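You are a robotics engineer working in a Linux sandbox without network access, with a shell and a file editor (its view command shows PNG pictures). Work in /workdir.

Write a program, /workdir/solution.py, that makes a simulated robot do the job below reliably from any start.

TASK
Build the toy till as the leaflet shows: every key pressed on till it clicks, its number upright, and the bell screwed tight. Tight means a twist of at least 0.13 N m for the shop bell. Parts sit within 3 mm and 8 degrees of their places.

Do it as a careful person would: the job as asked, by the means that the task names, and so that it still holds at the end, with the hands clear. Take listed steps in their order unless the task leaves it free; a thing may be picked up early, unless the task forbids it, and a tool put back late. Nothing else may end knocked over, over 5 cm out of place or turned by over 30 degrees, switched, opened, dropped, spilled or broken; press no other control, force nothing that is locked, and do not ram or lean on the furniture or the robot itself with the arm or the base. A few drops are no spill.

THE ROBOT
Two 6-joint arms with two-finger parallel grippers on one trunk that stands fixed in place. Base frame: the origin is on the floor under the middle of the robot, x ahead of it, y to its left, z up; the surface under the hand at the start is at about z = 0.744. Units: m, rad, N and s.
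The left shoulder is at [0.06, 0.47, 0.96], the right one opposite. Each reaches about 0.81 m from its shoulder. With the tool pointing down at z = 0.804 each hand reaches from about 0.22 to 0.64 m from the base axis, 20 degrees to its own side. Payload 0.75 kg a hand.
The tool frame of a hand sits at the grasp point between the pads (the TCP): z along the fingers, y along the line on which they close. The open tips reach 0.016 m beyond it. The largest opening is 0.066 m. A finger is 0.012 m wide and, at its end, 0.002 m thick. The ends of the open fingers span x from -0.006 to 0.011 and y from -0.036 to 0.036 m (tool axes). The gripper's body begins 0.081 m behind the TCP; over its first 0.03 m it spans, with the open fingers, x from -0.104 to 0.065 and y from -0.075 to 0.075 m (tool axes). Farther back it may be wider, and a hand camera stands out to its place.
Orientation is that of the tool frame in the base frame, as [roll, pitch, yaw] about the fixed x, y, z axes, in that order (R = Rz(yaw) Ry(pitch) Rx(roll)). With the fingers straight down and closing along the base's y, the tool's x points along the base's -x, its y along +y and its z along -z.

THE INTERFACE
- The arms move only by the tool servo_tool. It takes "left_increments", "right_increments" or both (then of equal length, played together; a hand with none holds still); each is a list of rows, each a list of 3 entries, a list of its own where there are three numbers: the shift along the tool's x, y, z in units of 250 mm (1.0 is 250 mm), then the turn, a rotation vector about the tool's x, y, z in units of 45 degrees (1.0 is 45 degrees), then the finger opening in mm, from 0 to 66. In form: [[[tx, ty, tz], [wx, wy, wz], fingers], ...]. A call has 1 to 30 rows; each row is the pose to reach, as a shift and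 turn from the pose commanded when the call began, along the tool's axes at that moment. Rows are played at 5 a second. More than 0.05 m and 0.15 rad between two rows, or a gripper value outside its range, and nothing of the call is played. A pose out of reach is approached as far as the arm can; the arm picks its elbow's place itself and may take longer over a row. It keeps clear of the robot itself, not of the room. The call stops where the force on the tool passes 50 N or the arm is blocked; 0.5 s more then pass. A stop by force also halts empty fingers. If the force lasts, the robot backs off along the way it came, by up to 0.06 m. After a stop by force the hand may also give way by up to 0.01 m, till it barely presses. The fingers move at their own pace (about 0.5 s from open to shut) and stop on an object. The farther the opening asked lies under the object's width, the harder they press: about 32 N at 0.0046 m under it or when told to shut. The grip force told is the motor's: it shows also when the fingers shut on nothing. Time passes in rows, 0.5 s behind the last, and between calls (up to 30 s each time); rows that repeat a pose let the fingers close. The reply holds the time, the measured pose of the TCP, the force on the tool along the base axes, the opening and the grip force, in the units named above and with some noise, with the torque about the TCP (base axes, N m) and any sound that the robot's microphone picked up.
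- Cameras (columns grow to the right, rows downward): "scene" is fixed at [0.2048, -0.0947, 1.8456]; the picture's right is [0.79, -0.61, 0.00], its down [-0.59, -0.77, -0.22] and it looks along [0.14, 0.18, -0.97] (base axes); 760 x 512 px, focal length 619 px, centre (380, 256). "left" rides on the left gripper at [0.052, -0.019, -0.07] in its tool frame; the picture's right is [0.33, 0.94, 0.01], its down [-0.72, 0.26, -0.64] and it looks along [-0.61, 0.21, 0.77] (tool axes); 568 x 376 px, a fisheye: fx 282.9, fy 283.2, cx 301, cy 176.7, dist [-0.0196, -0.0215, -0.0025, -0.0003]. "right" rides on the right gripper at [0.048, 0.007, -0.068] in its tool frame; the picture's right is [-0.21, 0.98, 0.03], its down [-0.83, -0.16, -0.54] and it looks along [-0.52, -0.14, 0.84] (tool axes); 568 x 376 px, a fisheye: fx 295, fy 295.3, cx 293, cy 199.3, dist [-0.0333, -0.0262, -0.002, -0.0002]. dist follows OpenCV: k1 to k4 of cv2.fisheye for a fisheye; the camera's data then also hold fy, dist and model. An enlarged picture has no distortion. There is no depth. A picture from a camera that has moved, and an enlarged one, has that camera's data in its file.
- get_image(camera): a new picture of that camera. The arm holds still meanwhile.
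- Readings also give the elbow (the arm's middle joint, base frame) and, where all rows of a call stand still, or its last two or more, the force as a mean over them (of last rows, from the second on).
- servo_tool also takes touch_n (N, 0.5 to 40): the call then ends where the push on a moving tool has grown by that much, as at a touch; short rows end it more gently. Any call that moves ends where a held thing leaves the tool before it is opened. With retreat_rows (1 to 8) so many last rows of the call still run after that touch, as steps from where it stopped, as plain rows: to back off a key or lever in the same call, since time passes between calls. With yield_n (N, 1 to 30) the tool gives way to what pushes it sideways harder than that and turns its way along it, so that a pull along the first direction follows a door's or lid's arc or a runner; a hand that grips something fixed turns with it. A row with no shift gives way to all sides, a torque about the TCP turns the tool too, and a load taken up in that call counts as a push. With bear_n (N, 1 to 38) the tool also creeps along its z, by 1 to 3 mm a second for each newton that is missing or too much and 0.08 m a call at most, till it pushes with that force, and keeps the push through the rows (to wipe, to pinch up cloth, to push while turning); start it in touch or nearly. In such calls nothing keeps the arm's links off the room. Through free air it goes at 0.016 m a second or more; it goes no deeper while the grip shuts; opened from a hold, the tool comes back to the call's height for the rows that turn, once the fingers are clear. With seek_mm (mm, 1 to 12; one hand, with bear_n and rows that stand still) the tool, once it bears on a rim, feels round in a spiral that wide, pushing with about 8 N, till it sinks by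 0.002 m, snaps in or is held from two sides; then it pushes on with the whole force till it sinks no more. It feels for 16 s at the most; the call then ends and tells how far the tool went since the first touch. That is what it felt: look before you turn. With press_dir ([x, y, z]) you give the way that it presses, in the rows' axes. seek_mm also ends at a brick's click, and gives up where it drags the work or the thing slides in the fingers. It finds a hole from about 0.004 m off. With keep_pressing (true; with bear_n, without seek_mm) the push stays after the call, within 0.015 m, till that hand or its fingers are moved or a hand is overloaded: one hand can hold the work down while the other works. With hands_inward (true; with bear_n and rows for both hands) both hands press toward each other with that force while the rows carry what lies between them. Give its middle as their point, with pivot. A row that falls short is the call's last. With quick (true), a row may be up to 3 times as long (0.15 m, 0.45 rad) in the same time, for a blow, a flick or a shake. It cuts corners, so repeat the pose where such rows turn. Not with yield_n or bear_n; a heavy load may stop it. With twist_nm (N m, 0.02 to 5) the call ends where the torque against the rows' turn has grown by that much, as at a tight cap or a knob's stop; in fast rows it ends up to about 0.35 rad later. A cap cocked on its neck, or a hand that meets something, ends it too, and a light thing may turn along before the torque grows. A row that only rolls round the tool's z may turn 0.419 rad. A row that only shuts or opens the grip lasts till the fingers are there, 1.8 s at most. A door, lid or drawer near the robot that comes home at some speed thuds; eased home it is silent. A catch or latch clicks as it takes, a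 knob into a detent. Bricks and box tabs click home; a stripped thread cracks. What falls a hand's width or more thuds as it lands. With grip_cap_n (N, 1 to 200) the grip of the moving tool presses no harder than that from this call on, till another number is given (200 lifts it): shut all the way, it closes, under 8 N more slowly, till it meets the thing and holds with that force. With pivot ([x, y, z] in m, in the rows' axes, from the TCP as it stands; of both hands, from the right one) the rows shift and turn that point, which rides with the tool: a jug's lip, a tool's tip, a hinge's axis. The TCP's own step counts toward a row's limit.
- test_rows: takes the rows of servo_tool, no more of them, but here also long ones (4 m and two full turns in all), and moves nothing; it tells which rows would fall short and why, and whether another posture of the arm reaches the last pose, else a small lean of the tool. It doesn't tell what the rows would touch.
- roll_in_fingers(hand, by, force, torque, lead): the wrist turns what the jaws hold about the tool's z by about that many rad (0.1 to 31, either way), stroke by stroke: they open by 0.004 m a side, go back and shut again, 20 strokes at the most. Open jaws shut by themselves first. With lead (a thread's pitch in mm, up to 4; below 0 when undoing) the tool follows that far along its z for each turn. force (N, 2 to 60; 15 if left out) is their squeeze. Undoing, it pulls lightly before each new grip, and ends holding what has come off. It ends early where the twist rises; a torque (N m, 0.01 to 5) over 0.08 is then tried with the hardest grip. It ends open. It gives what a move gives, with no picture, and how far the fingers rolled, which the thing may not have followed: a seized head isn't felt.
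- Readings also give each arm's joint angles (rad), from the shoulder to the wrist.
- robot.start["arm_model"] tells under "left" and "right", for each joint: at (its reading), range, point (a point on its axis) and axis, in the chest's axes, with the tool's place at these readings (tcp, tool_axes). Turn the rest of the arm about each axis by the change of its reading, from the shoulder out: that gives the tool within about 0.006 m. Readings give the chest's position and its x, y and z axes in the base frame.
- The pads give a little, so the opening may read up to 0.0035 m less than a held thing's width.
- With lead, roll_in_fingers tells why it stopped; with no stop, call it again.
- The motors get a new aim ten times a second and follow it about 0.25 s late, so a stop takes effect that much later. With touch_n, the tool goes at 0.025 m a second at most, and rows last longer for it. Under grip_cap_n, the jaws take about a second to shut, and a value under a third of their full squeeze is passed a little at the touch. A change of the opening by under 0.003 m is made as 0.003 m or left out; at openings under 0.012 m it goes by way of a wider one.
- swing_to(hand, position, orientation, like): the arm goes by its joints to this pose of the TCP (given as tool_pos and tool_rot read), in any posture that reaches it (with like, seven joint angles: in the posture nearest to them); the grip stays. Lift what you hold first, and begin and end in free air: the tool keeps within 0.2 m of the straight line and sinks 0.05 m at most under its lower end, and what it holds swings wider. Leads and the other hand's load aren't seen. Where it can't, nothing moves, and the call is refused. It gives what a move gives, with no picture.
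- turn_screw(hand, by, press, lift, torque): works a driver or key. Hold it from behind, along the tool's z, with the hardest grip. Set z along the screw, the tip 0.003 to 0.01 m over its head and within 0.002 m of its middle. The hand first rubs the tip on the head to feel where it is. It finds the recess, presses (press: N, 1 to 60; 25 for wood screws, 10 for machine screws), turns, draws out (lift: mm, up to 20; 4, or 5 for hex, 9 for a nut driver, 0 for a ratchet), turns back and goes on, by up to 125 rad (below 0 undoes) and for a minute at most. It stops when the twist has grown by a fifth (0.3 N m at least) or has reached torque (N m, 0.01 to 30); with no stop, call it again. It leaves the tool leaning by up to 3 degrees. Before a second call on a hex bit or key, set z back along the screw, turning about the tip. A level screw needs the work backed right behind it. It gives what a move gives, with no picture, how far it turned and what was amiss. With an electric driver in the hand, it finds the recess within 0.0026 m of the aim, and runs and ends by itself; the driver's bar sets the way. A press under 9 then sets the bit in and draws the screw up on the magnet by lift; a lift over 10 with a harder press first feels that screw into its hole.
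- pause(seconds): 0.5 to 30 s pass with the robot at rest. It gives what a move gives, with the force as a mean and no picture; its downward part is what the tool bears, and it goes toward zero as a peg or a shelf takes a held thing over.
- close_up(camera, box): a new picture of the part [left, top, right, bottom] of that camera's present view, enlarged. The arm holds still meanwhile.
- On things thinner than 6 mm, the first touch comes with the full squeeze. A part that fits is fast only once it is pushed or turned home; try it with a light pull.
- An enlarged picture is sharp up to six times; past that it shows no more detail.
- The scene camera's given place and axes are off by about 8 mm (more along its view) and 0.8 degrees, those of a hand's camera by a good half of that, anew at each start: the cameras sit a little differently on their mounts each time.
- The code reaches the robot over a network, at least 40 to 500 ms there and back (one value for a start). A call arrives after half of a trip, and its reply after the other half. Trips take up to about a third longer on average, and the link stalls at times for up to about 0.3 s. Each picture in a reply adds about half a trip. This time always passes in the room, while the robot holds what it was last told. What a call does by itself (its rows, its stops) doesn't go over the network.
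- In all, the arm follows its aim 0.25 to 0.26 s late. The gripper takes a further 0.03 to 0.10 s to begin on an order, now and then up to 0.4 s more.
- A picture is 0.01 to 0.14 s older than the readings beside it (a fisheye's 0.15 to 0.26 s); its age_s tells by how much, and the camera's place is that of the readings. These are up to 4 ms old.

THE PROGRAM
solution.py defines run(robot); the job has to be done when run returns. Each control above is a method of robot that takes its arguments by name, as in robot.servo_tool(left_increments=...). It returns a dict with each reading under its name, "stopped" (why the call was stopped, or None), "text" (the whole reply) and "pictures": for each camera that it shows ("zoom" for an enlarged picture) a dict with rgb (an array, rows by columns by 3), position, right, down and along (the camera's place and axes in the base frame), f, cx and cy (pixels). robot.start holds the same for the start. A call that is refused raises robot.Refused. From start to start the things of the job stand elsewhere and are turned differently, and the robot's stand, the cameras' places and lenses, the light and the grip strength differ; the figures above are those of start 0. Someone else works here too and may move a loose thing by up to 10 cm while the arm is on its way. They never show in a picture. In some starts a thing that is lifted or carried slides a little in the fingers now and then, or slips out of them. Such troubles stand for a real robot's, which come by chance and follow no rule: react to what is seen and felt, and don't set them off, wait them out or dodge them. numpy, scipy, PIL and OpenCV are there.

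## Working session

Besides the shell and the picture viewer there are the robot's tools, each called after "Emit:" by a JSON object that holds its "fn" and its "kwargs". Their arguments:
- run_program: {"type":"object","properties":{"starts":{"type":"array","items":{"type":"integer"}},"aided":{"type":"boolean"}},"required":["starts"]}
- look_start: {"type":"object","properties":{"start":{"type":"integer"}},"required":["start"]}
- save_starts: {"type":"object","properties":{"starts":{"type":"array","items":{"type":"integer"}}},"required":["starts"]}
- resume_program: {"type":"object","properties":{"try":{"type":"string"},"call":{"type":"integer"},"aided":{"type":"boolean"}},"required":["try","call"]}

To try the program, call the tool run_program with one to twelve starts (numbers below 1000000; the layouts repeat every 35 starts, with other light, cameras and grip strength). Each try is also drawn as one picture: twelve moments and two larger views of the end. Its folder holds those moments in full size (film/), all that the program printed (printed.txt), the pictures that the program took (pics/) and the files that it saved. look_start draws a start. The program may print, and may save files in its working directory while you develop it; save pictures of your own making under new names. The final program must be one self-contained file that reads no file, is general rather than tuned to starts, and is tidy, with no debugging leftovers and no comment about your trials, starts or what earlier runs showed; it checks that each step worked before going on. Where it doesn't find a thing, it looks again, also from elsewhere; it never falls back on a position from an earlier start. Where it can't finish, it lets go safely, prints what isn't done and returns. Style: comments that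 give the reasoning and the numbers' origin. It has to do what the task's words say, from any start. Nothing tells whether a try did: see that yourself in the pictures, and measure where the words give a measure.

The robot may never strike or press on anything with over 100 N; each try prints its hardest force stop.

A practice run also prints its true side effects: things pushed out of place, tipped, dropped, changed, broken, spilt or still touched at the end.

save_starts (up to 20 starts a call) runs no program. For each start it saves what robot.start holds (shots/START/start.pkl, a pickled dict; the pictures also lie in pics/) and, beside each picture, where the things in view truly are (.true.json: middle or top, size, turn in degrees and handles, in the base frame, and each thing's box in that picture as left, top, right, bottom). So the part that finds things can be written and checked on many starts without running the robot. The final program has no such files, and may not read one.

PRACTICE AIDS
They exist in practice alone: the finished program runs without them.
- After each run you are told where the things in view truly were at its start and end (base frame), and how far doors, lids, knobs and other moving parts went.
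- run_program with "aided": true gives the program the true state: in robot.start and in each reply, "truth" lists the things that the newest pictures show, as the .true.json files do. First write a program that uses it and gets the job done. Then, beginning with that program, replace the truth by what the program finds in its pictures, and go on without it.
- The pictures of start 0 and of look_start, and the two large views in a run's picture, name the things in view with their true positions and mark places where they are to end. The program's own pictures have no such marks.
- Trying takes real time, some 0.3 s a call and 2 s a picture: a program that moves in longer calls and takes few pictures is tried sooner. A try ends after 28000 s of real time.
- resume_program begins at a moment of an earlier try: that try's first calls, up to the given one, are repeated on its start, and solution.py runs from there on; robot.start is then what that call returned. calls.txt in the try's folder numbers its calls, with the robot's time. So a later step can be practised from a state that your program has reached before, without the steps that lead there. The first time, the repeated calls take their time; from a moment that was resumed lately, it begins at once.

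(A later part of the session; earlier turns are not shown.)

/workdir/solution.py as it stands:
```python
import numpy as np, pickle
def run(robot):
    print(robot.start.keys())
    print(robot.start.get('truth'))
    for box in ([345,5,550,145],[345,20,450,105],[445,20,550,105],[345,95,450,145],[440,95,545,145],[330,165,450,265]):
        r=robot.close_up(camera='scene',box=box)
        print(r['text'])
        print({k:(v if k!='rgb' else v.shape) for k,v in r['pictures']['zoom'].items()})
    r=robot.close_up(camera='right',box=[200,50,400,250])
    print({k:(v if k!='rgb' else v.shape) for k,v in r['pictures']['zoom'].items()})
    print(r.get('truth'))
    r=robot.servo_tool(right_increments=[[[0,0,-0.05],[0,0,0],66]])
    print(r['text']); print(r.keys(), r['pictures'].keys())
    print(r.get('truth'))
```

Emit:
{"fn": "save_starts", "kwargs": {"starts": [20,21,22,23,24,25,26,27,28,29,30,31,32,33,34]}}

```text
shots/20: start.pkl, pics/000_scene.true.json, pics/000_right.true.json, pics/000_left.true.json
shots/21: start.pkl, pics/000_scene.true.json, pics/000_right.true.json, pics/000_left.true.json
shots/22: start.pkl, pics/000_scene.true.json, pics/000_right.true.json, pics/000_left.true.json
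shots/23: start.pkl, pics/000_scene.true.json, pics/000_right.true.json, pics/000_left.true.json
shots/24: start.pkl, pics/000_scene.true.json, pics/000_right.true.json, pics/000_left.true.json
shots/25: start.pkl, pics/000_scene.true.json, pics/000_right.true.json, pics/000_left.true.json
shots/26: start.pkl, pics/000_scene.true.json, pics/000_right.true.json, pics/000_left.true.json
shots/27: start.pkl, pics/000_scene.true.json, pics/000_right.true.json, pics/000_left.true.json
shots/28: start.pkl, pics/000_scene.true.json, pics/000_right.true.json, pics/000_left.true.json
shots/29: start.pkl, pics/000_scene.true.json, pics/000_right.true.json, pics/000_left.true.json
shots/30: start.pkl, pics/000_scene.true.json, pics/000_right.true.json, pics/000_left.true.json
shots/31: start.pkl, pics/000_scene.true.json, pics/000_right.true.json, pics/000_left.true.json
shots/32: start.pkl, pics/000_scene.true.json, pics/000_right.true.json, pics/000_left.true.json
shots/33: start.pkl, pics/000_scene.true.json, pics/000_right.true.json, pics/000_left.true.json
shots/34: start.pkl, pics/000_scene.true.json, pics/000_right.true.json, pics/000_left.true.json
```

```bash
cd /workdir; ls -R runs/002_start18 | head -60; cut -c1-600 runs/002_start18/printed.txt | grep -v "^\[{" | sed -n '1,30p'; echo ...; cut -c1-900 runs/002_start18/printed.txt | grep -v "^\[{" | tail -28; cat runs/002_start18/calls.txt
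```

```text
runs/002_start18:
calls.txt
film
film.png
pics
printed.txt
solution.py

runs/002_start18/film:
00_0s.png
01_0s.png
02_0s.png
03_0s.png
04_0s.png
05_0s.png
06_3s.png
07_3s.png
08_3s.png
09_3s.png
10_3s.png
11_3s.png

runs/002_start18/pics:
000_left.json
000_left.png
000_right.json
000_right.png
000_scene.json
000_scene.png
001_zoom.json
001_zoom.png
002_zoom.json
002_zoom.png
003_zoom.json
003_zoom.png
004_zoom.json
004_zoom.png
005_zoom.json
005_zoom.png
006_zoom.json
006_zoom.png
007_zoom.json
007_zoom.png
dict_keys(['stopped', 'text', 't', 'left_tool_pos', 'left_tool_rot', 'left_contact_force', 'left_wrist_torque', 'left_finger_gap', 'left_grip_force', 'left_joint angles', 'left_elbow', 'right_tool_pos', 'right_tool_rot', 'right_contact_force', 'right_wrist_torque', 'right_finger_gap', 'right_grip_force', 'right_joint angles', 'right_elbow', 'chest position', 'chest axes', 'truth', 'pictures', 'arm_model'])
3.66 times; it has an f, cx and cy of its own
{'position': array([-0.0201, -0.0581,  1.8214]), 'right': array([ 0.1008, -0.9949,  0.    ]), 'down': array([-0.9185, -0.093 , -0.3842]), 'along': array([ 0.3823,  0.0387, -0.9232]), 'f': 2072.4, 'cx': 133.1, 'cy': 917.9, 'age_s': 0.106, 'rgb': (512, 760, 3)}
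6.02 times; it has an f, cx and cy of its own
{'position': array([-0.0201, -0.0581,  1.8214]), 'right': array([ 0.1008, -0.9949,  0.    ]), 'down': array([-0.9185, -0.093 , -0.3842]), 'along': array([ 0.3823,  0.0387, -0.9232]), 'f': 3413.4, 'cx': 274.6, 'cy': 1421.6, 'age_s': 0.114, 'rgb': (512, 760, 3)}
6.02 times; it has an f, cx and cy of its own
{'position': array([-0.0201, -0.0581,  1.8214]), 'right': array([ 0.1008, -0.9949,  0.    ]), 'down': array([-0.9185, -0.093 , -0.3842]), 'along': array([ 0.3823,  0.0387, -0.9232]), 'f': 3413.4, 'cx': -327.8, 'cy': 1421.6, 'age_s': 0.089, 'rgb': (512, 760, 3)}
7.24 times; it has an f, cx and cy of its own
{'position': array([-0.0201, -0.0581,  1.8214]), 'right': array([ 0.1008, -0.9949,  0.    ]), 'down': array([-0.9185, -0.093 , -0.3842]), 'along': array([ 0.3823,  0.0387, -0.9232]), 'f': 4101.7, 'cx': 253.3, 'cy': 1240.4, 'age_s': 0.098, 'rgb': (512, 760, 3)}
7.24 times; it has an f, cx and cy of its own
{'position': array([-0.0201, -0.0581,  1.8214]), 'right': array([ 0.1008, -0.9949,  0.    ]), 'down': array([-0.9185, -0.093 , -0.3842]), 'along': array([ 0.3823,  0.0387, -0.9232]), 'f': 4101.7, 'cx': -434.3, 'cy': 1240.4, 'age_s': 0.116, 'rgb': (512, 760, 3)}
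5.12 times; it has an f, cx and cy of its own
{'position': array([-0.0201, -0.0581,  1.8214]), 'right': array([ 0.1008, -0.9949,  0.    ]), 'down': array([-0.9185, -0.093 , -0.3842]), 'along': array([ 0.3823,  0.0387, -0.9232]), 'f': 2901.4, 'cx': 328.8, 'cy': 465.9, 'age_s': 0.091, 'rgb': (512, 760, 3)}
{'position': array([ 0.2892, -0.0564,  1.0994]), 'right': array([ 0.1949,  0.9806, -0.022 ]), 'down': array([ 0.8093, -0.1481,  0.5684]), 'along': array([ 0.5541, -0.1286, -0.8225]), 'f': 702.8, 'cx': 274.5, 'cy': 417.3, 'age_s': 0.194, 'rgb': (568, 568, 3)}
t: 3.2
left_tool_pos: [0.3796, 0.3168, 1.0232]
left_tool_rot: [3.131, -0.019, -3.142]
left_contact_force: [1.0, -0.9, 1.4]
left_wrist_torque: [-0.04, 0.1, -0.03]
left_finger_gap: 0.066
left_grip_force: 0.0
left_joint angles: [0.447, 0.005, 0.0, 1.688, -0.002, 1.471, 0.447]
left_elbow: [0.1151, 0.4439, 1.26]
right_tool_pos: [0.3422, -0.0794, 1.0425]
right_tool_rot: [-3.121, -0.014, -3.133]
right_contact_force: [-5.9, -8.6, -4.0]
right_wrist_torque: [0.09, 0.0, -0.03]
right_finger_gap: 0.066
right_grip_force: 0.0
right_joint angles: [0.946, 0.473, 0.0, 0.956, 0.0, 1.737, 0.937]
...
7.24 times; it has an f, cx and cy of its own
{'position': array([-0.0201, -0.0581,  1.8214]), 'right': array([ 0.1008, -0.9949,  0.    ]), 'down': array([-0.9185, -0.093 , -0.3842]), 'along': array([ 0.3823,  0.0387, -0.9232]), 'f': 4101.7, 'cx': 253.3, 'cy': 1240.4, 'age_s': 0.098, 'rgb': (512, 760, 3)}
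7.24 times; it has an f, cx and cy of its own
{'position': array([-0.0201, -0.0581,  1.8214]), 'right': array([ 0.1008, -0.9949,  0.    ]), 'down': array([-0.9185, -0.093 , -0.3842]), 'along': array([ 0.3823,  0.0387, -0.9232]), 'f': 4101.7, 'cx': -434.3, 'cy': 1240.4, 'age_s': 0.116, 'rgb': (512, 760, 3)}
5.12 times; it has an f, cx and cy of its own
{'position': array([-0.0201, -0.0581,  1.8214]), 'right': array([ 0.1008, -0.9949,  0.    ]), 'down': array([-0.9185, -0.093 , -0.3842]), 'along': array([ 0.3823,  0.0387, -0.9232]), 'f': 2901.4, 'cx': 328.8, 'cy': 465.9, 'age_s': 0.091, 'rgb': (512, 760, 3)}
{'position': array([ 0.2892, -0.0564,  1.0994]), 'right': array([ 0.1949,  0.9806, -0.022 ]), 'down': array([ 0.8093, -0.1481,  0.5684]), 'along': array([ 0.5541, -0.1286, -0.8225]), 'f': 702.8, 'cx': 274.5, 'cy': 417.3, 'age_s': 0.194, 'rgb': (568, 568, 3)}
t: 3.2
left_tool_pos: [0.3796, 0.3168, 1.0232]
left_tool_rot: [3.131, -0.019, -3.142]
left_contact_force: [1.0, -0.9, 1.4]
left_wrist_torque: [-0.04, 0.1, -0.03]
left_finger_gap: 0.066
left_grip_force: 0.0
left_joint angles: [0.447, 0.005, 0.0, 1.688, -0.002, 1.471, 0.447]
left_elbow: [0.1151, 0.4439, 1.26]
right_tool_pos: [0.3422, -0.0794, 1.0425]
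right_tool_rot: [-3.121, -0.014, -3.133]
right_contact_force: [-5.9, -8.6, -4.0]
right_wrist_torque: [0.09, 0.0, -0.03]
right_finger_gap: 0.066
right_grip_force: 0.0
right_joint angles: [0.946, 0.473, 0.0, 0.956, 0.0, 1.737, 0.937]
right_elbow: [0.1709, -0.316, 1.2]
right joints allow a turn about the tool's z of: [2.094, -3.84]
chest position: [-0.0001, -0.0, 0.96]
chest axes: [[1.0, 0.0, 0.0], [0.0, 1.0, 0.0], [0.0, 0.0, 1.0]]
dict_keys(['stopped', 'text', 't', 'left_tool_pos', 'left_tool_rot', 'left_contact_force', 'left_wrist_torque', 'left_finger_gap', 'left_grip_force', 'left_joint angles', 'left_elbow', 'right_tool_pos', 'right_tool_rot', 'right_contact_force', 'right_wrist_torque', 'right_finger_gap', 'right_grip_force', 'right_joint angles', 'right_elbow', "right joints allow a turn about the tool's z of", 'chest position', 'chest axes', 'truth', 'pictures']) dict_keys([])
1 0.1 s close_up
2 0.5 s close_up
3 0.8 s close_up
4 1.2 s close_up
5 1.5 s close_up
6 1.9 s close_up
7 2.2 s close_up
8 3.2 s servo_tool
```

```bash
cd /workdir; cat > /tmp/t.py <<'EOF'
import json,glob,pickle,numpy as np,collections
al=collections.defaultdict(list)
for i in range(35):
    T={}
    for f in glob.glob(f'shots/{i}/pics/*.true.json'):
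        for t in json.load(open(f))['things']: T[t['name']]=t
    for n,t in T.items(): al[n].append(t)
    c=json.load(open(f'shots/{i}/pics/000_scene.json'))
    t=T['till body']; d=T['cash insert']
    print(i,len(T),t['centre'],t['size'],t['yaw'],'| drw',d['centre'][:2],d['yaw'],'| cam',np.round(c['position'],2),round(c['f']), [ (n,t['tilt']) for n,t in T.items() if t['tilt']])
for n,l in al.items():
    c=np.array([t['centre'] for t in l]); s=np.array([t['size'] for t in l])
    print(n,len(l),c.min(0),c.max(0),s.min(0),s.max(0))
EOF
python3 /tmp/t.py
```

```text
0 16 [0.477, -0.036, 0.783] [0.219, 0.163, 0.078] -96.0 | drw [0.574, 0.24] 91.0 | cam [ 0.2  -0.09  1.85] 619 []
1 16 [0.565, 0.109, 0.775] [0.228, 0.17, 0.081] -170.0 | drw [0.584, 0.412] -159.0 | cam [ 0.2  -0.01  1.86] 554 []
2 16 [0.563, -0.127, 0.779] [0.217, 0.162, 0.077] -86.0 | drw [0.504, 0.263] 102.0 | cam [ 0.01 -0.22  2.18] 703 []
3 16 [0.505, -0.094, 0.786] [0.238, 0.177, 0.084] 174.0 | drw [0.537, 0.28] 3.0 | cam [-0.14  0.04  2.17] 703 []
4 16 [0.564, -0.039, 0.778] [0.223, 0.166, 0.079] 164.0 | drw [0.587, 0.266] -179.0 | cam [ 0.28 -0.34  1.74] 594 []
5 16 [0.562, 0.036, 0.785] [0.21, 0.156, 0.074] -48.0 | drw [0.567, 0.351] -80.0 | cam [0.   0.9  1.24] 703 []
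6 16 [0.531, -0.026, 0.784] [0.236, 0.176, 0.084] -101.0 | drw [0.48, 0.3] 79.0 | cam [ 0.04 -0.15  2.2 ] 703 []
7 16 [0.498, 0.041, 0.778] [0.238, 0.177, 0.084] 178.0 | drw [0.578, 0.44] -87.0 | cam [0.22 0.06 1.88] 577 []
8 16 [0.598, -0.095, 0.783] [0.236, 0.176, 0.084] -69.0 | drw [0.577, 0.301] -165.0 | cam [ 0.23 -0.12  1.89] 594 []
9 16 [0.515, -0.024, 0.787] [0.222, 0.165, 0.079] -77.0 | drw [0.552, 0.22] -134.0 | cam [ 0.17 -0.77  1.56] 615 []
10 16 [0.503, -0.028, 0.782] [0.227, 0.169, 0.08] -98.0 | drw [0.561, 0.382] 179.0 | cam [-0.02  0.13  2.19] 703 []
11 16 [0.498, 0.026, 0.778] [0.231, 0.172, 0.082] 22.0 | drw [0.441, 0.324] -77.0 | cam [ 0.11 -0.22  1.81] 554 []
12 16 [0.493, -0.055, 0.784] [0.233, 0.174, 0.083] -97.0 | drw [0.433, 0.225] -175.0 | cam [-0.03  0.13  1.8 ] 627 []
13 16 [0.532, -0.012, 0.776] [0.236, 0.176, 0.084] 98.0 | drw [0.557, 0.322] -65.0 | cam [ 0.18 -0.02  1.82] 640 []
14 16 [0.554, -0.013, 0.779] [0.217, 0.161, 0.077] -83.0 | drw [0.523, 0.238] 171.0 | cam [ 0.07 -0.11  2.23] 703 []
15 16 [0.538, -0.064, 0.77] [0.206, 0.154, 0.073] -112.0 | drw [0.595, 0.354] -6.0 | cam [ 0.27 -0.36  1.84] 653 []
16 16 [0.496, -0.05, 0.771] [0.226, 0.169, 0.08] -95.0 | drw [0.471, 0.229] -94.0 | cam [0.06 0.07 1.79] 551 []
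17 16 [0.509, -0.105, 0.782] [0.229, 0.17, 0.081] -90.0 | drw [0.51, 0.212] -103.0 | cam [ 0.1  -0.79  1.51] 626 []
18 16 [0.509, -0.029, 0.777] [0.222, 0.165, 0.079] -88.0 | drw [0.438, 0.268] -94.0 | cam [-0.02 -0.06  1.82] 567 []
19 16 [0.565, 0.047, 0.775] [0.204, 0.152, 0.072] -82.0 | drw [0.512, 0.314] 142.0 | cam [ 0.24 -0.03  1.82] 694 []
20 16 [0.5, -0.171, 0.789] [0.236, 0.176, 0.084] -92.0 | drw [0.615, 0.228] 81.0 | cam [-0.02 -0.3   2.2 ] 703 []
21 16 [0.57, 0.018, 0.773] [0.238, 0.177, 0.084] 84.0 | drw [0.591, 0.424] 112.0 | cam [ 0.28 -0.18  1.82] 587 []
22 16 [0.454, -0.077, 0.777] [0.203, 0.152, 0.072] -176.0 | drw [0.512, 0.312] 10.0 | cam [ 0.14 -0.77  1.4 ] 684 []
23 16 [0.481, -0.156, 0.784] [0.219, 0.163, 0.078] -88.0 | drw [0.581, 0.194] 107.0 | cam [-0.15 -0.04  2.19] 703 []
24 16 [0.459, -0.013, 0.772] [0.212, 0.158, 0.075] 86.0 | drw [0.494, 0.391] 29.0 | cam [0.11 0.   1.88] 650 []
25 16 [0.537, 0.008, 0.782] [0.236, 0.176, 0.084] -74.0 | drw [0.538, 0.337] -166.0 | cam [ 0.07 -0.13  1.84] 623 []
26 16 [0.548, -0.082, 0.769] [0.216, 0.161, 0.077] -103.0 | drw [0.602, 0.226] -10.0 | cam [ 0.06 -0.18  2.18] 703 []
27 16 [0.48, -0.068, 0.768] [0.214, 0.16, 0.076] -80.0 | drw [0.565, 0.237] -78.0 | cam [0.04 0.05 1.87] 607 []
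28 16 [0.534, 0.08, 0.77] [0.218, 0.162, 0.077] -84.0 | drw [0.529, 0.422] 129.0 | cam [0.17 0.31 1.75] 575 []
29 16 [0.561, -0.237, 0.776] [0.236, 0.176, 0.084] -88.0 | drw [0.586, 0.0] 12.0 | cam [ 0.08 -0.36  2.15] 703 []
30 16 [0.424, -0.052, 0.786] [0.211, 0.157, 0.075] -118.0 | drw [0.471, 0.27] -90.0 | cam [ 0.01 -0.1   1.86] 602 []
31 16 [0.448, -0.123, 0.78] [0.232, 0.173, 0.082] 153.0 | drw [0.653, 0.194] 6.0 | cam [ 0.02 -0.82  1.4 ] 643 []
32 16 [0.464, 0.059, 0.775] [0.227, 0.169, 0.081] -9.0 | drw [0.438, 0.401] -95.0 | cam [ 0.13 -0.02  1.87] 599 []
33 16 [0.466, 0.087, 0.777] [0.207, 0.155, 0.074] 94.0 | drw [0.522, 0.347] -93.0 | cam [0.06 0.95 1.09] 603 []
34 16 [0.5, 0.023, 0.777] [0.205, 0.153, 0.073] -83.0 | drw [0.563, 0.293] -27.0 | cam [-0.    0.02  1.8 ] 595 []
till body 35 [ 0.424 -0.237  0.768] [0.598 0.109 0.789] [0.203 0.152 0.072] [0.238 0.177 0.084]
cash insert 35 [0.433 0.    0.747] [0.653 0.44  0.766] [0.139 0.124 0.031] [0.162 0.145 0.037]
display post 35 [ 0.205 -0.601  0.762] [0.704 0.13  0.783] [0.02  0.02  0.061] [0.024 0.024 0.071]
price display 35 [ 0.254 -0.588  0.749] [ 0.746 -0.053  0.769] [0.078 0.022 0.037] [0.091 0.026 0.043]
paper roll 35 [ 0.238 -0.491  0.745] [0.723 0.065 0.764] [0.052 0.029 0.029] [0.061 0.034 0.034]
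gold play coin 35 [ 0.265 -0.54   0.75 ] [ 0.478 -0.158  0.77 ] [0.031 0.005 0.031] [0.036 0.005 0.036]
silver play coin 35 [ 0.274 -0.552  0.748] [ 0.47  -0.115  0.768] [0.027 0.005 0.027] [0.032 0.005 0.032]
brown play coin 35 [ 0.27  -0.507  0.746] [ 0.465 -0.164  0.765] [0.024 0.005 0.024] [0.028 0.005 0.028]
number five key 35 [ 0.248 -0.195  0.737] [0.728 0.47  0.756] [0.019 0.019 0.014] [0.023 0.023 0.016]
number seven key 35 [ 0.244 -0.214  0.737] [0.634 0.532 0.756] [0.019 0.019 0.014] [0.023 0.023 0.016]
number two key 35 [ 0.232 -0.33   0.737] [0.647 0.509 0.756] [0.019 0.019 0.014] [0.023 0.023 0.016]
number nine key 35 [ 0.256 -0.162  0.737] [0.634 0.417 0.756] [0.019 0.019 0.014] [0.023 0.023 0.016]
number one key 35 [ 0.231 -0.123  0.737] [0.627 0.463 0.756] [0.019 0.019 0.014] [0.023 0.023 0.016]
number zero key 35 [ 0.229 -0.217  0.737] [0.586 0.449 0.756] [0.019 0.019 0.014] [0.023 0.023 0.016]
number eight key 35 [ 0.246 -0.076  0.737] [0.675 0.538 0.756] [0.019 0.019 0.014] [0.023 0.023 0.016]
number three key 35 [ 0.217 -0.083  0.737] [0.655 0.542 0.756] [0.019 0.019 0.014] [0.023 0.023 0.016]
```

```bash
cd /workdir; python3 -c "
from PIL import Image
ims=[Image.open(f'runs/002_start18/pics/00{i}_zoom.png') for i in (2,3,4,5)]
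W=Image.new('RGB',(1520,1024))
for i,m in enumerate(ims): W.paste(m,((i%2)*760,(i//2)*512))
W.save('/tmp/a.png')
"
```

```text
(no output)
```

View /tmp/a.png

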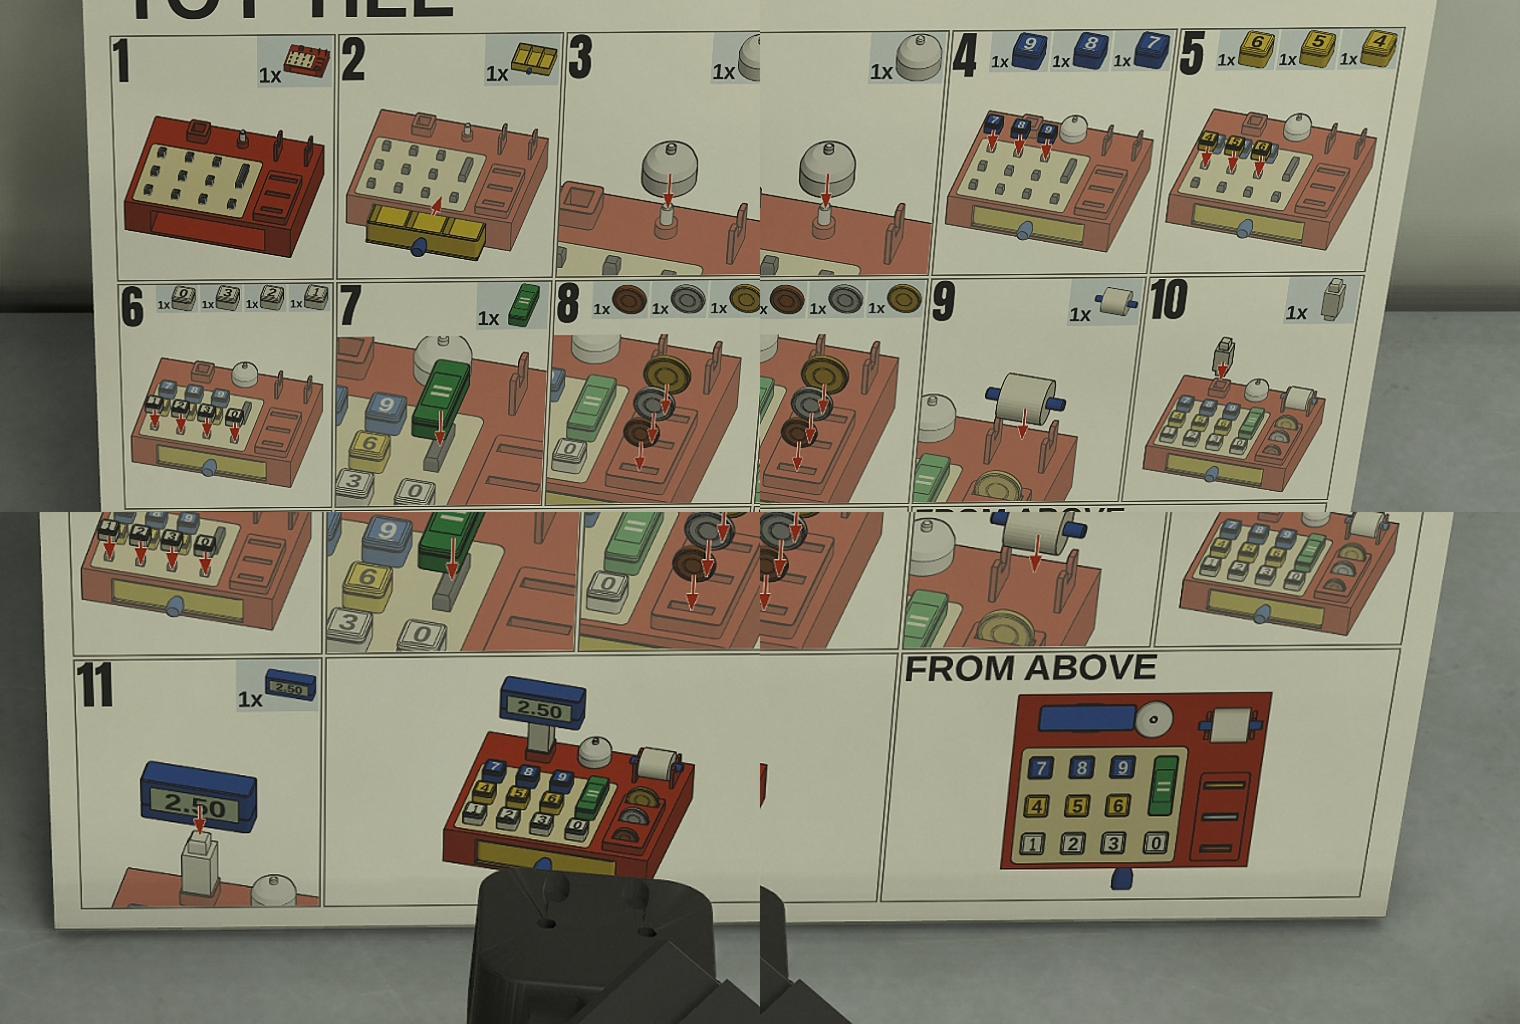

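View /workdir/runs/002_start18/film.png

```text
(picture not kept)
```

```bash
mkdir -p /workdir/dev /workdir/src; cd /workdir
cat > dev/base0.py <<'EOF'
import numpy as np, pickle, time, os
from scipy.spatial.transform import Rotation as Rot
def T_of(p,R):
    T=np.eye(4); T[:3,:3]=R; T[:3,3]=p; return T
def rv(v): return Rot.from_rotvec(v).as_matrix()
def logR(R): return Rot.from_matrix(R).as_rotvec()
DOWN=np.diag([-1.,1,-1])
def down(yaw=0,tilt=0,roll=0): return rv([0,0,yaw])@rv([0,-tilt,0])@rv([roll,0,0])@DOWN
class Bot:
    def __init__(s,robot):
        s.r=robot; s.last=robot.start; s.log=[]
        s.cmd={h:s.meas(h) for h in('left','right')}
        s.gap={h:66 for h in s.cmd}
    def meas(s,h): return T_of(s.last[h+'_tool_pos'],Rot.from_euler('xyz',s.last[h+'_tool_rot']).as_matrix())
    def call(s,name,**k):
        t=time.time(); r=getattr(s.r,name)(**k)
        if 'left_tool_pos' in r: s.last=r
        s.log.append(dict(name=name,args=k,dt=time.time()-t,r=r,last={a:b for a,b in s.last.items() if a!='pictures'},cmd=dict(s.cmd)))
        return r
    def go(s,tg,gap=None,step=0.04,rstep=0.14,hold=0,**k):
        n=1;D={}
        for h,T in tg.items():
            d=np.linalg.inv(s.cmd[h])@T; D[h]=(d[:3,3],logR(d[:3,:3]))
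            n=max(n,int(np.ceil(np.linalg.norm(D[h][0])/step)),int(np.ceil(np.linalg.norm(D[h][1])/rstep)))
        a={}
        for h,(p,w) in D.items():
            if gap is not None: s.gap[h]=gap
            a[h+'_increments']=[[list(p*min(i,n)/n/0.25),list(w*min(i,n)/n/(np.pi/4)),s.gap[h]] for i in range(1,n+1+hold)]
            s.cmd[h]=tg[h]
        return s.call('servo_tool',**a,**k)
    def save(s): pickle.dump(dict(start=s.r.start,log=s.log),open('log.pkl','wb'))
EOF
cat dev/base0.py > solution.py; cat >> solution.py <<'EOF'
def run(robot):
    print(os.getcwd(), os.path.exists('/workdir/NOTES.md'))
    b=Bot(robot); rng=np.random.default_rng(0)
    try:
        b.go({'right':T_of([0.3,-0.55,1.05],down()),'left':T_of([0.3,0.62,1.05],down())})
        b.call('get_image',camera='scene')
        b.call('close_up',camera='scene',box=[370,190,570,330])
        b.go({'right':T_of([0.38,-0.08,0.93],down()),'left':T_of([0.36,0.3,0.93],down())})
        for i in range(50):
            tg={}
            for h,c in(('right',[0.38,-0.08,0.93]),('left',[0.36,0.3,0.93])):
                sc=[0.03,0.003,0.003,0.001,0.001][i%5]
                if i%5==0: tg[h]=T_of(c+rng.uniform(-1,1,3)*sc,down(*(rng.uniform(-1,1,3)*[0.5,0.1,0.1])))
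                else: tg[h]=T_of(b.cmd[h][:3,3]+rng.uniform(-1,1,3)*sc,rv(rng.uniform(-1,1,3)*sc*3)@b.cmd[h][:3,:3])
            b.go(tg)
            if i%5==0:
                b.call('pause',seconds=0.5)
                b.call('pause',seconds=2)
                b.call('get_image',camera='right')
                b.call('close_up',camera='right',box=[160,0,460,300])
    finally: b.save()
EOF
```

```text
(no output)
```

Emit:
{"fn": "run_program", "kwargs": {"starts": [0]}}

```text
start 0: the program ran to its end; ended at 123 s after 94 calls; force stops 0; side effects: none; picture: runs/004_start0/film.png
truly, at the start (base frame, m): till body middle [0.477, -0.036, 0.783], turned -96.0 degrees; cash insert middle [0.574, 0.24, 0.761], turned 91.0 degrees; display post middle [0.369, -0.244, 0.777], turned -176.0 degrees; price display middle [0.609, -0.28, 0.764], turned 108.0 degrees; paper roll middle [0.424, -0.354, 0.76], turned -29.0 degrees; gold play coin middle [0.287, -0.262, 0.765], turned 78.0 degrees; silver play coin middle [0.306, -0.17, 0.763], turned 78.0 degrees; brown play coin middle [0.296, -0.217, 0.761], turned 78.0 degrees; number five key middle [0.258, 0.12, 0.752], turned -4.0 degrees; number seven key middle [0.455, 0.44, 0.752], turned -7.0 degrees; number two key middle [0.307, -0.091, 0.752], turned -172.0 degrees; number nine key middle [0.463, 0.124, 0.752], turned 106.0 degrees; number one key middle [0.343, 0.463, 0.752], turned -174.0 degrees; number zero key middle [0.267, 0.08, 0.752], turned 30.0 degrees; number eight key middle [0.536, 0.121, 0.752], turned -18.0 degrees; number three key middle [0.327, 0.374, 0.752], turned -28.0 degrees
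truly, at the end (base frame, m): till body middle [0.477, -0.036, 0.783], turned -96.0 degrees; cash insert middle [0.574, 0.24, 0.761], turned 91.0 degrees; display post middle [0.369, -0.244, 0.777], turned -176.0 degrees; price display middle [0.609, -0.28, 0.764], turned 108.0 degrees; paper roll middle [0.424, -0.354, 0.76], turned -29.0 degrees; gold play coin middle [0.287, -0.262, 0.765], turned 78.0 degrees; silver play coin middle [0.306, -0.17, 0.763], turned 78.0 degrees; brown play coin middle [0.296, -0.217, 0.761], turned 78.0 degrees; number five key middle [0.258, 0.12, 0.752], turned -4.0 degrees; number seven key middle [0.455, 0.44, 0.752], turned -7.0 degrees; number two key middle [0.307, -0.091, 0.752], turned -172.0 degrees; number nine key middle [0.463, 0.124, 0.752], turned 106.0 degrees; number one key middle [0.343, 0.463, 0.752], turned -174.0 degrees; number zero key middle [0.267, 0.08, 0.752], turned 30.0 degrees; number eight key middle [0.536, 0.121, 0.752], turned -18.0 degrees; number three key middle [0.327, 0.374, 0.752], turned -28.0 degrees
/workdir/runs/004_start0 True
```

```bash
cd /workdir; ls runs; cat runs/*start0/printed.txt; ls runs/*start0
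```

```text
002_start18
004_start0
/workdir/runs/004_start0 True
calls.txt
film
film.png
log.pkl
pics
printed.txt
solution.py
```

```bash
cd /workdir; cat > dev/kin0.py <<'EOF'
import numpy as np
from scipy.spatial.transform import Rotation as Rot
def rv(v): return Rot.from_rotvec(v).as_matrix()
def logR(R): return Rot.from_matrix(R).as_rotvec()
class Kin:
    def __init__(s,m,chest=(0,0,0.96)):
        ix=[0,1,3,4,5,6]
        s.q0=np.array(m['at'])[ix]; s.P=np.array(m['point'])[ix]+chest; s.A=np.array(m['axis'])[ix]; s.A/=np.linalg.norm(s.A,axis=1)[:,None]
        s.tcp=np.array(m['tcp'])+chest; s.R=Rot.from_matrix(np.array(m['tool_axes']).T).as_matrix()
    def fk(s,q,full=False):
        R=np.eye(3);t=np.zeros(3);ax=[];pt=[]
        for i in range(6):
            ax.append(R@s.A[i]);pt.append(R@s.P[i]+t)
            r=rv(s.A[i]*(q[i]-s.q0[i])); t=t+R@(s.P[i]-r@s.P[i]); R=R@r
        T=np.eye(4);T[:3,:3]=R@s.R;T[:3,3]=R@s.tcp+t
        if not full: return T
        ax=np.array(ax);pt=np.array(pt)
        return T,np.vstack([np.cross(ax,T[:3,3]-pt).T,ax.T]),ax,pt
    def ik(s,T,q):
        q=np.array(q,float)
        for i in range(30):
            F,J,_,_=s.fk(q,True)
            e=np.r_[T[:3,3]-F[:3,3],logR(T[:3,:3]@F[:3,:3].T)]
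            q+=np.linalg.solve(J.T@J+1e-7*np.eye(6),J.T@e)
            if np.abs(e).max()<1e-8:break
        return q
EOF
cat > /tmp/t.py <<'EOF'
import sys; sys.path.insert(0,'dev')
from base0 import *; from kin0 import *
np.set_printoptions(precision=1,suppress=True,linewidth=200)
d=pickle.load(open('runs/004_start0/log.pkl','rb'))
import collections
dt=collections.defaultdict(list)
for l in d['log']: dt[l['name']].append(l['dt'])
for k,v in dt.items(): print(k,len(v),np.mean(v),np.sum(v))
h='right'
K=Kin(d['start']['arm_model'][h])
with np.printoptions(precision=4):
  for hh in('left','right'):
    k=Kin(d['start']['arm_model'][hh]); T,J,ax,pt=k.fk(np.zeros(6),True); print(T,np.c_[ax,pt],sep='\n')
pq=pc=K.q0
for l in d['log'][:44]:
    if l['name'] not in('servo_tool','pause'): continue
    r=l['r']; q=np.array(r[h+'_joint angles'])[[0,1,3,4,5,6]]
    M=T_of(r[h+'_tool_pos'],Rot.from_euler('xyz',r[h+'_tool_rot']).as_matrix())
    qm=K.ik(M,q); qc=K.ik(l['cmd'][h],q)
    print(l['name'][:3],'dc',(qc-pc)*1e3,'dq',(qm-pq)*1e3,'e',(qc-qm)*1e3,'rd',(np.abs(q-qm).max()*1e3).round(1),'p',(l['cmd'][h]-M)[:3,3]*1e3,r[h+'_contact_force'])
    pq,pc=qm,qc
EOF
python3 /tmp/t.py
```

```text
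servo_tool 52 0.6838435026315542 35.55986213684082
get_image 11 0.8154321583834562 8.969753742218018
close_up 11 0.8292755430394952 9.122030973434448
pause 20 1.0380053043365478 20.760106086730957
[[ 1.      0.0006 -0.001   0.1193]
 [-0.0006  1.     -0.0001  0.47  ]
 [ 0.001   0.0001  1.      1.7598]
 [ 0.      0.      0.      1.    ]]
[[ 0.      0.     -1.      0.06    0.47    0.9119]
 [-0.0001  1.      0.      0.06    0.47    0.96  ]
 [-0.0001  1.      0.      0.1195  0.47    1.26  ]
 [ 0.0001  0.0001 -1.      0.1195  0.47    1.4601]
 [-0.0001  1.      0.0001  0.1194  0.47    1.5601]
 [ 0.0002  0.     -1.      0.1195  0.47    1.6648]]
[[ 1.     -0.0007 -0.0008  0.1196]
 [ 0.0007  1.     -0.     -0.4701]
 [ 0.0008  0.      1.      1.7598]
 [ 0.      0.      0.      1.    ]]
[[ 0.      0.      1.      0.06   -0.47    0.912 ]
 [-0.      1.      0.      0.06   -0.47    0.96  ]
 [-0.      1.      0.      0.1196 -0.47    1.26  ]
 [ 0.0001 -0.      1.      0.1196 -0.47    1.46  ]
 [ 0.      1.      0.      0.1196 -0.47    1.56  ]
 [ 0.     -0.0001  1.      0.1196 -0.47    1.6648]]
ser dc [-1246.3  -728.6   628.6     2.1    79.1 -1240.4] dq [-1265.9  -732.7   660.3    19.7    69.4 -1259.3] e [ 19.6   4.1 -31.7 -17.7   9.7  18.9] rd 1.6 p [ 5.4 -0.4  8.4] [-4.6, 1.8, -3.4]
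ser dc [1205.   907.  -770.3    0.9 -136.9 1204.9] dq [1221.3  902.2 -795.   -10.9 -121.3 1215.9] e [ 3.3  8.8 -6.9 -5.8 -5.9  7.9] rd 1.0 p [ 1.3  2.4 -2.4] [-6.2, -7.9, -1.8]
ser dc [ -13.1  -60.1  200.3  -46.9 -234.4  484.5] dq [  -4.2  -28.9  181.9  -48.3 -237.3  486.3] e [ -5.6 -22.3  11.5  -4.5  -3.    6.1] rd 2.0 p [ 1.8 -3.4  7.8] [7.5, 9.0, -1.1]
pau dc [ 0.  0. -0.  0.  0. -0.] dq [-0.4 -1.3  2.2  0.3 -2.9  1.5] e [ -5.1 -21.    9.3  -4.8  -0.2   4.6] rd 0.8 p [ 1.7 -3.3  7.8] [7.1, 8.2, -0.8]
pau dc [0. 0. 0. 0. 0. 0.] dq [0. 0. 0. 0. 0. 0.] e [ -5.1 -21.    9.3  -4.8  -0.2   4.6] rd 0.8 p [ 1.7 -3.3  7.8] [7.6, 8.0, -0.8]
ser dc [-7.7  1.6 -8.1  2.4 14.8 -9.9] dq [-9.4 -0.3 -0.7  0.9 17.4 -2.5] e [ -3.4 -19.2   1.9  -3.2  -2.8  -2.7] rd 1.4 p [ 2.5 -0.6  9. ] [1.2, 0.6, -1.8]
ser dc [ -5.5  -6.4   0.4   9.6   1.2 -11.3] dq [-4.2 -9.9  1.8 11.5 -6.2 -8.5] e [ -4.7 -15.7   0.6  -5.1   4.6  -5.4] rd 1.5 p [ 2.4 -2.3  7.6] [5.3, 8.1, -0.3]
ser dc [ 1.2  1.6 -5.8 -0.4  5.2  2.3] dq [ 0.2 -0.1  0.4 -1.8  2.4  0.8] e [ -3.6 -14.   -5.6  -3.7   7.4  -4. ] rd 2.7 p [ 2.5 -0.9  8.6] [2.9, 5.0, -2.7]
ser dc [ 2.   1.1 -4.   0.4  5.7  4.4] dq [-0.6  1.6 -2.6  1.7 12.6 -1. ] e [ -1.  -14.6  -7.   -5.1   0.5   1.4] rd 1.9 p [2.9 1.1 9.4] [-1.6, -1.1, -3.0]
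ser dc [ -13.1   23.4  -31.7   89.8  100.6 -601.4] dq [  -8.9    4.3  -32.4   85.4  103.7 -591.2] e [-5.2  4.6 -6.2 -0.7 -2.5 -8.8] rd 0.9 p [ 3.4 -0.2 -0.5] [-6.3, -6.8, -1.6]
pau dc [-0. -0.  0. -0.  0. -0.] dq [ 0.   0.1 -0.1 -0.   0.2 -2. ] e [-5.2  4.5 -6.1 -0.6 -2.7 -6.8] rd 0.8 p [ 3.4 -0.2 -0.5] [-8.0, -7.5, -1.3]
pau dc [0. 0. 0. 0. 0. 0.] dq [0. 0. 0. 0. 0. 0.] e [-5.2  4.5 -6.1 -0.6 -2.7 -6.8] rd 0.8 p [ 3.4 -0.2 -0.5] [-7.5, -6.8, -1.3]
ser dc [  4.    8.3 -14.    0.6   8.5  -4.7] dq [ -0.3   8.8 -17.   -0.2   8.5  -4.8] e [-0.9  4.  -3.1  0.2 -2.7 -6.6] rd 1.3 p [ 1.1  0.6 -1.1] [-6.7, -7.7, -0.8]
ser dc [  2.7  -5.8   5.5   0.  -10.   -2. ] dq [ 0.9 -0.1 -0.7 -0.5 -7.  -1.1] e [ 0.9 -1.8  3.1  0.7 -5.7 -7.4] rd 1.2 p [-0.2  0.6  0. ] [-4.4, -3.5, -1.4]
ser dc [ 1.9 -1.  -0.9  1.2  0.2  3.2] dq [ 0.3 -0.   0.  -0.7 -0.7  0.4] e [ 2.5 -2.8  2.1  2.6 -4.7 -4.7] rd 1.2 p [-1.   1.5  0.8] [-5.5, -8.3, -0.6]
ser dc [ 2.4  0.9 -2.3 -1.   4.1  5.8] dq [-0.1  0.3 -0.4  0.7  0.9 -0.3] e [ 5.1 -2.2  0.3  0.9 -1.5  1.4] rd 1.4 p [-1.8  2.   1. ] [-3.9, -4.6, -0.8]
ser dc [  34.1   42.  -241.2  -55.1  270.9   74.6] dq [  31.1   34.5 -231.3  -48.5  264.    67.3] e [ 8.   5.3 -9.6 -5.6  5.4  8.6] rd 1.3 p [-1.5  2.6  0.2] [-7.3, -8.6, -1.2]
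pau dc [ 0.  0. -0. -0.  0.  0.] dq [ 0.7  1.9 -4.7 -2.7  5.8  0.7] e [ 7.4  3.4 -4.8 -2.9 -0.4  7.9] rd 1.2 p [-1.6  2.8 -0.3] [-5.2, -8.8, -1.7]
pau dc [0. 0. 0. 0. 0. 0.] dq [0. 0. 0. 0. 0. 0.] e [ 7.4  3.4 -4.8 -2.9 -0.4  7.9] rd 1.2 p [-1.6  2.8 -0.3] [-6.3, -7.7, -2.1]
ser dc [ -3.7  10.6 -13.6   3.    7.9  -6.2] dq [-0.1  7.4 -9.7 -0.   2.2 -0. ] e [ 3.7  6.6 -8.8  0.1  5.2  1.8] rd 1.1 p [-0.9  1.9 -0.7] [-7.6, -9.2, -2.9]
ser dc [  3.1   2.9   3.9   2.3 -12.3  -3.1] dq [ 0.2  7.2 -3.5  0.1 -0.9  0.1] e [ 6.6  2.3 -1.4  2.2 -6.2 -1.4] rd 0.6 p [-1.9  3.5 -0.8] [-6.5, -10.1, -2.3]
ser dc [-1.4  1.  -4.1 -2.3  4.7 -0.8] dq [0. 0. 0. 0. 0. 0.] e [ 5.2  3.3 -5.5 -0.1 -1.5 -2.2] rd 0.6 p [-1.1  2.8 -0.1] [-6.4, -9.4, -1.7]
ser dc [-1.6 -0.3  1.5  1.  -4.1  0.2] dq [-0.4  4.6 -6.9  1.3  0.9 -0.4] e [ 4.  -1.6  3.  -0.4 -6.5 -1.6] rd 0.7 p [-1.1  1.7 -0.1] [-7.7, -9.2, -1.9]
ser dc [ -26.4   14.2  130.9  -85.3 -203.4 -107.4] dq [ -19.1    6.4  123.1  -80.8 -205.8 -105.2] e [-3.3  6.2 10.8 -4.9 -4.1 -3.8] rd 3.5 p [ 0.4 -3.5 -6.2] [0.6, 1.8, 3.2]
pau dc [ 0.  0. -0.  0.  0. -0.] dq [ 0.3 -0.5  2.2 -0.6 -3.9  0.7] e [-3.6  6.7  8.5 -4.3 -0.3 -4.5] rd 1.3 p [ 0.3 -3.7 -5.8] [0.9, 2.2, 3.4]
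pau dc [0. 0. 0. 0. 0. 0.] dq [0. 0. 0. 0. 0. 0.] e [-3.6  6.7  8.5 -4.3 -0.3 -4.5] rd 1.3 p [ 0.3 -3.7 -5.8] [1.1, 2.0, 2.2]
ser dc [ -1.  -14.4  15.5  -6.3  -8.1  -3.9] dq [-0.2  0.1  9.5 -8.5 -6.1 -8.5] e [-4.4 -7.8 14.5 -2.  -2.3  0.1] rd 0.8 p [-0.  -4.  -0.2] [2.6, 5.5, 1.7]
ser dc [  2.1   4.7 -17.2  -4.8  18.2  -2.9] dq [ 0.2  1.4  2.2 -0.9 15.2 -3.2] e [-2.5 -4.5 -5.  -5.9  0.7  0.5] rd 1.9 p [ 2.7 -0.5  3.8] [-2.5, -3.5, -1.0]
ser dc [-2.3  1.4 -5.4  3.1  4.3 -1.1] dq [-0.1 -1.3  2.3 -0.  -1.   0. ] e [ -4.8  -1.8 -12.8  -2.8   6.   -0.7] rd 1.1 p [ 3.7 -0.3  4.7] [-3.9, -2.2, -1.3]
ser dc [-0.9 -0.5 -0.6 -0.1  1.1 -2.7] dq [-2.1 -0.8 -0.   1.2  3.6 -2.7] e [ -3.6  -1.5 -13.3  -4.1   3.5  -0.7] rd 0.9 p [3.8 0.5 4.7] [-4.2, -4.1, -1.0]
ser dc [101.8 -35.7 -50.4  47.5  25.  285.3] dq [ 96.  -20.5 -54.2  37.9  29.5 276.4] e [  2.2 -16.7  -9.5   5.5  -1.    8.2] rd 1.4 p [-0.2  3.6 11.5] [-0.8, -1.0, -4.9]
pau dc [ 0.  0.  0. -0. -0.  0.] dq [-0.5  0.6 -4.8  4.8  2.6  0.5] e [  2.7 -17.3  -4.7   0.7  -3.7   7.7] rd 2.2 p [-0.   2.7 10.4] [-0.6, -0.9, -4.1]
pau dc [0. 0. 0. 0. 0. 0.] dq [0. 0. 0. 0. 0. 0.] e [  2.7 -17.3  -4.7   0.7  -3.7   7.7] rd 2.2 p [-0.   2.7 10.4] [-0.7, -0.8, -3.6]
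```

```bash
cd /workdir; cat > dev/mont.py <<'EOF'
import sys
from PIL import Image
def mont(ims,cols,out='/tmp/a.png',scale=1):
    ims=[Image.open(m) if isinstance(m,str) else Image.fromarray(m) for m in ims]
    if scale!=1: ims=[m.resize((int(m.width*scale),int(m.height*scale)),Image.LANCZOS) for m in ims]
    w=max(m.width for m in ims);h=max(m.height for m in ims)
    W=Image.new('RGB',(w*min(cols,len(ims)),h*((len(ims)+cols-1)//cols)))
    for i,m in enumerate(ims): W.paste(m,((i%cols)*w,(i//cols)*h))
    W.save(out)
if __name__=='__main__': mont(sys.argv[3:],int(sys.argv[1]),scale=float(sys.argv[2]))
EOF
ls runs/004_start0/pics | grep png | tr '\n' ' '; cd runs/004_start0/pics; python3 /workdir/dev/mont.py 2 1 $(ls *right.png | sed -n '2p;3p') $(ls *zoom.png | sed -n '1p;2p')
```

```text
000_left.png 000_right.png 000_scene.png 002_scene.png 003_zoom.png 009_right.png 010_zoom.png 020_right.png 021_zoom.png 031_right.png 032_zoom.png 042_right.png 043_zoom.png 053_right.png 054_zoom.png 064_right.png 065_zoom.png 075_right.png 076_zoom.png 086_right.png 087_zoom.png 097_right.png 098_zoom.png 108_right.png 109_zoom.png 
```

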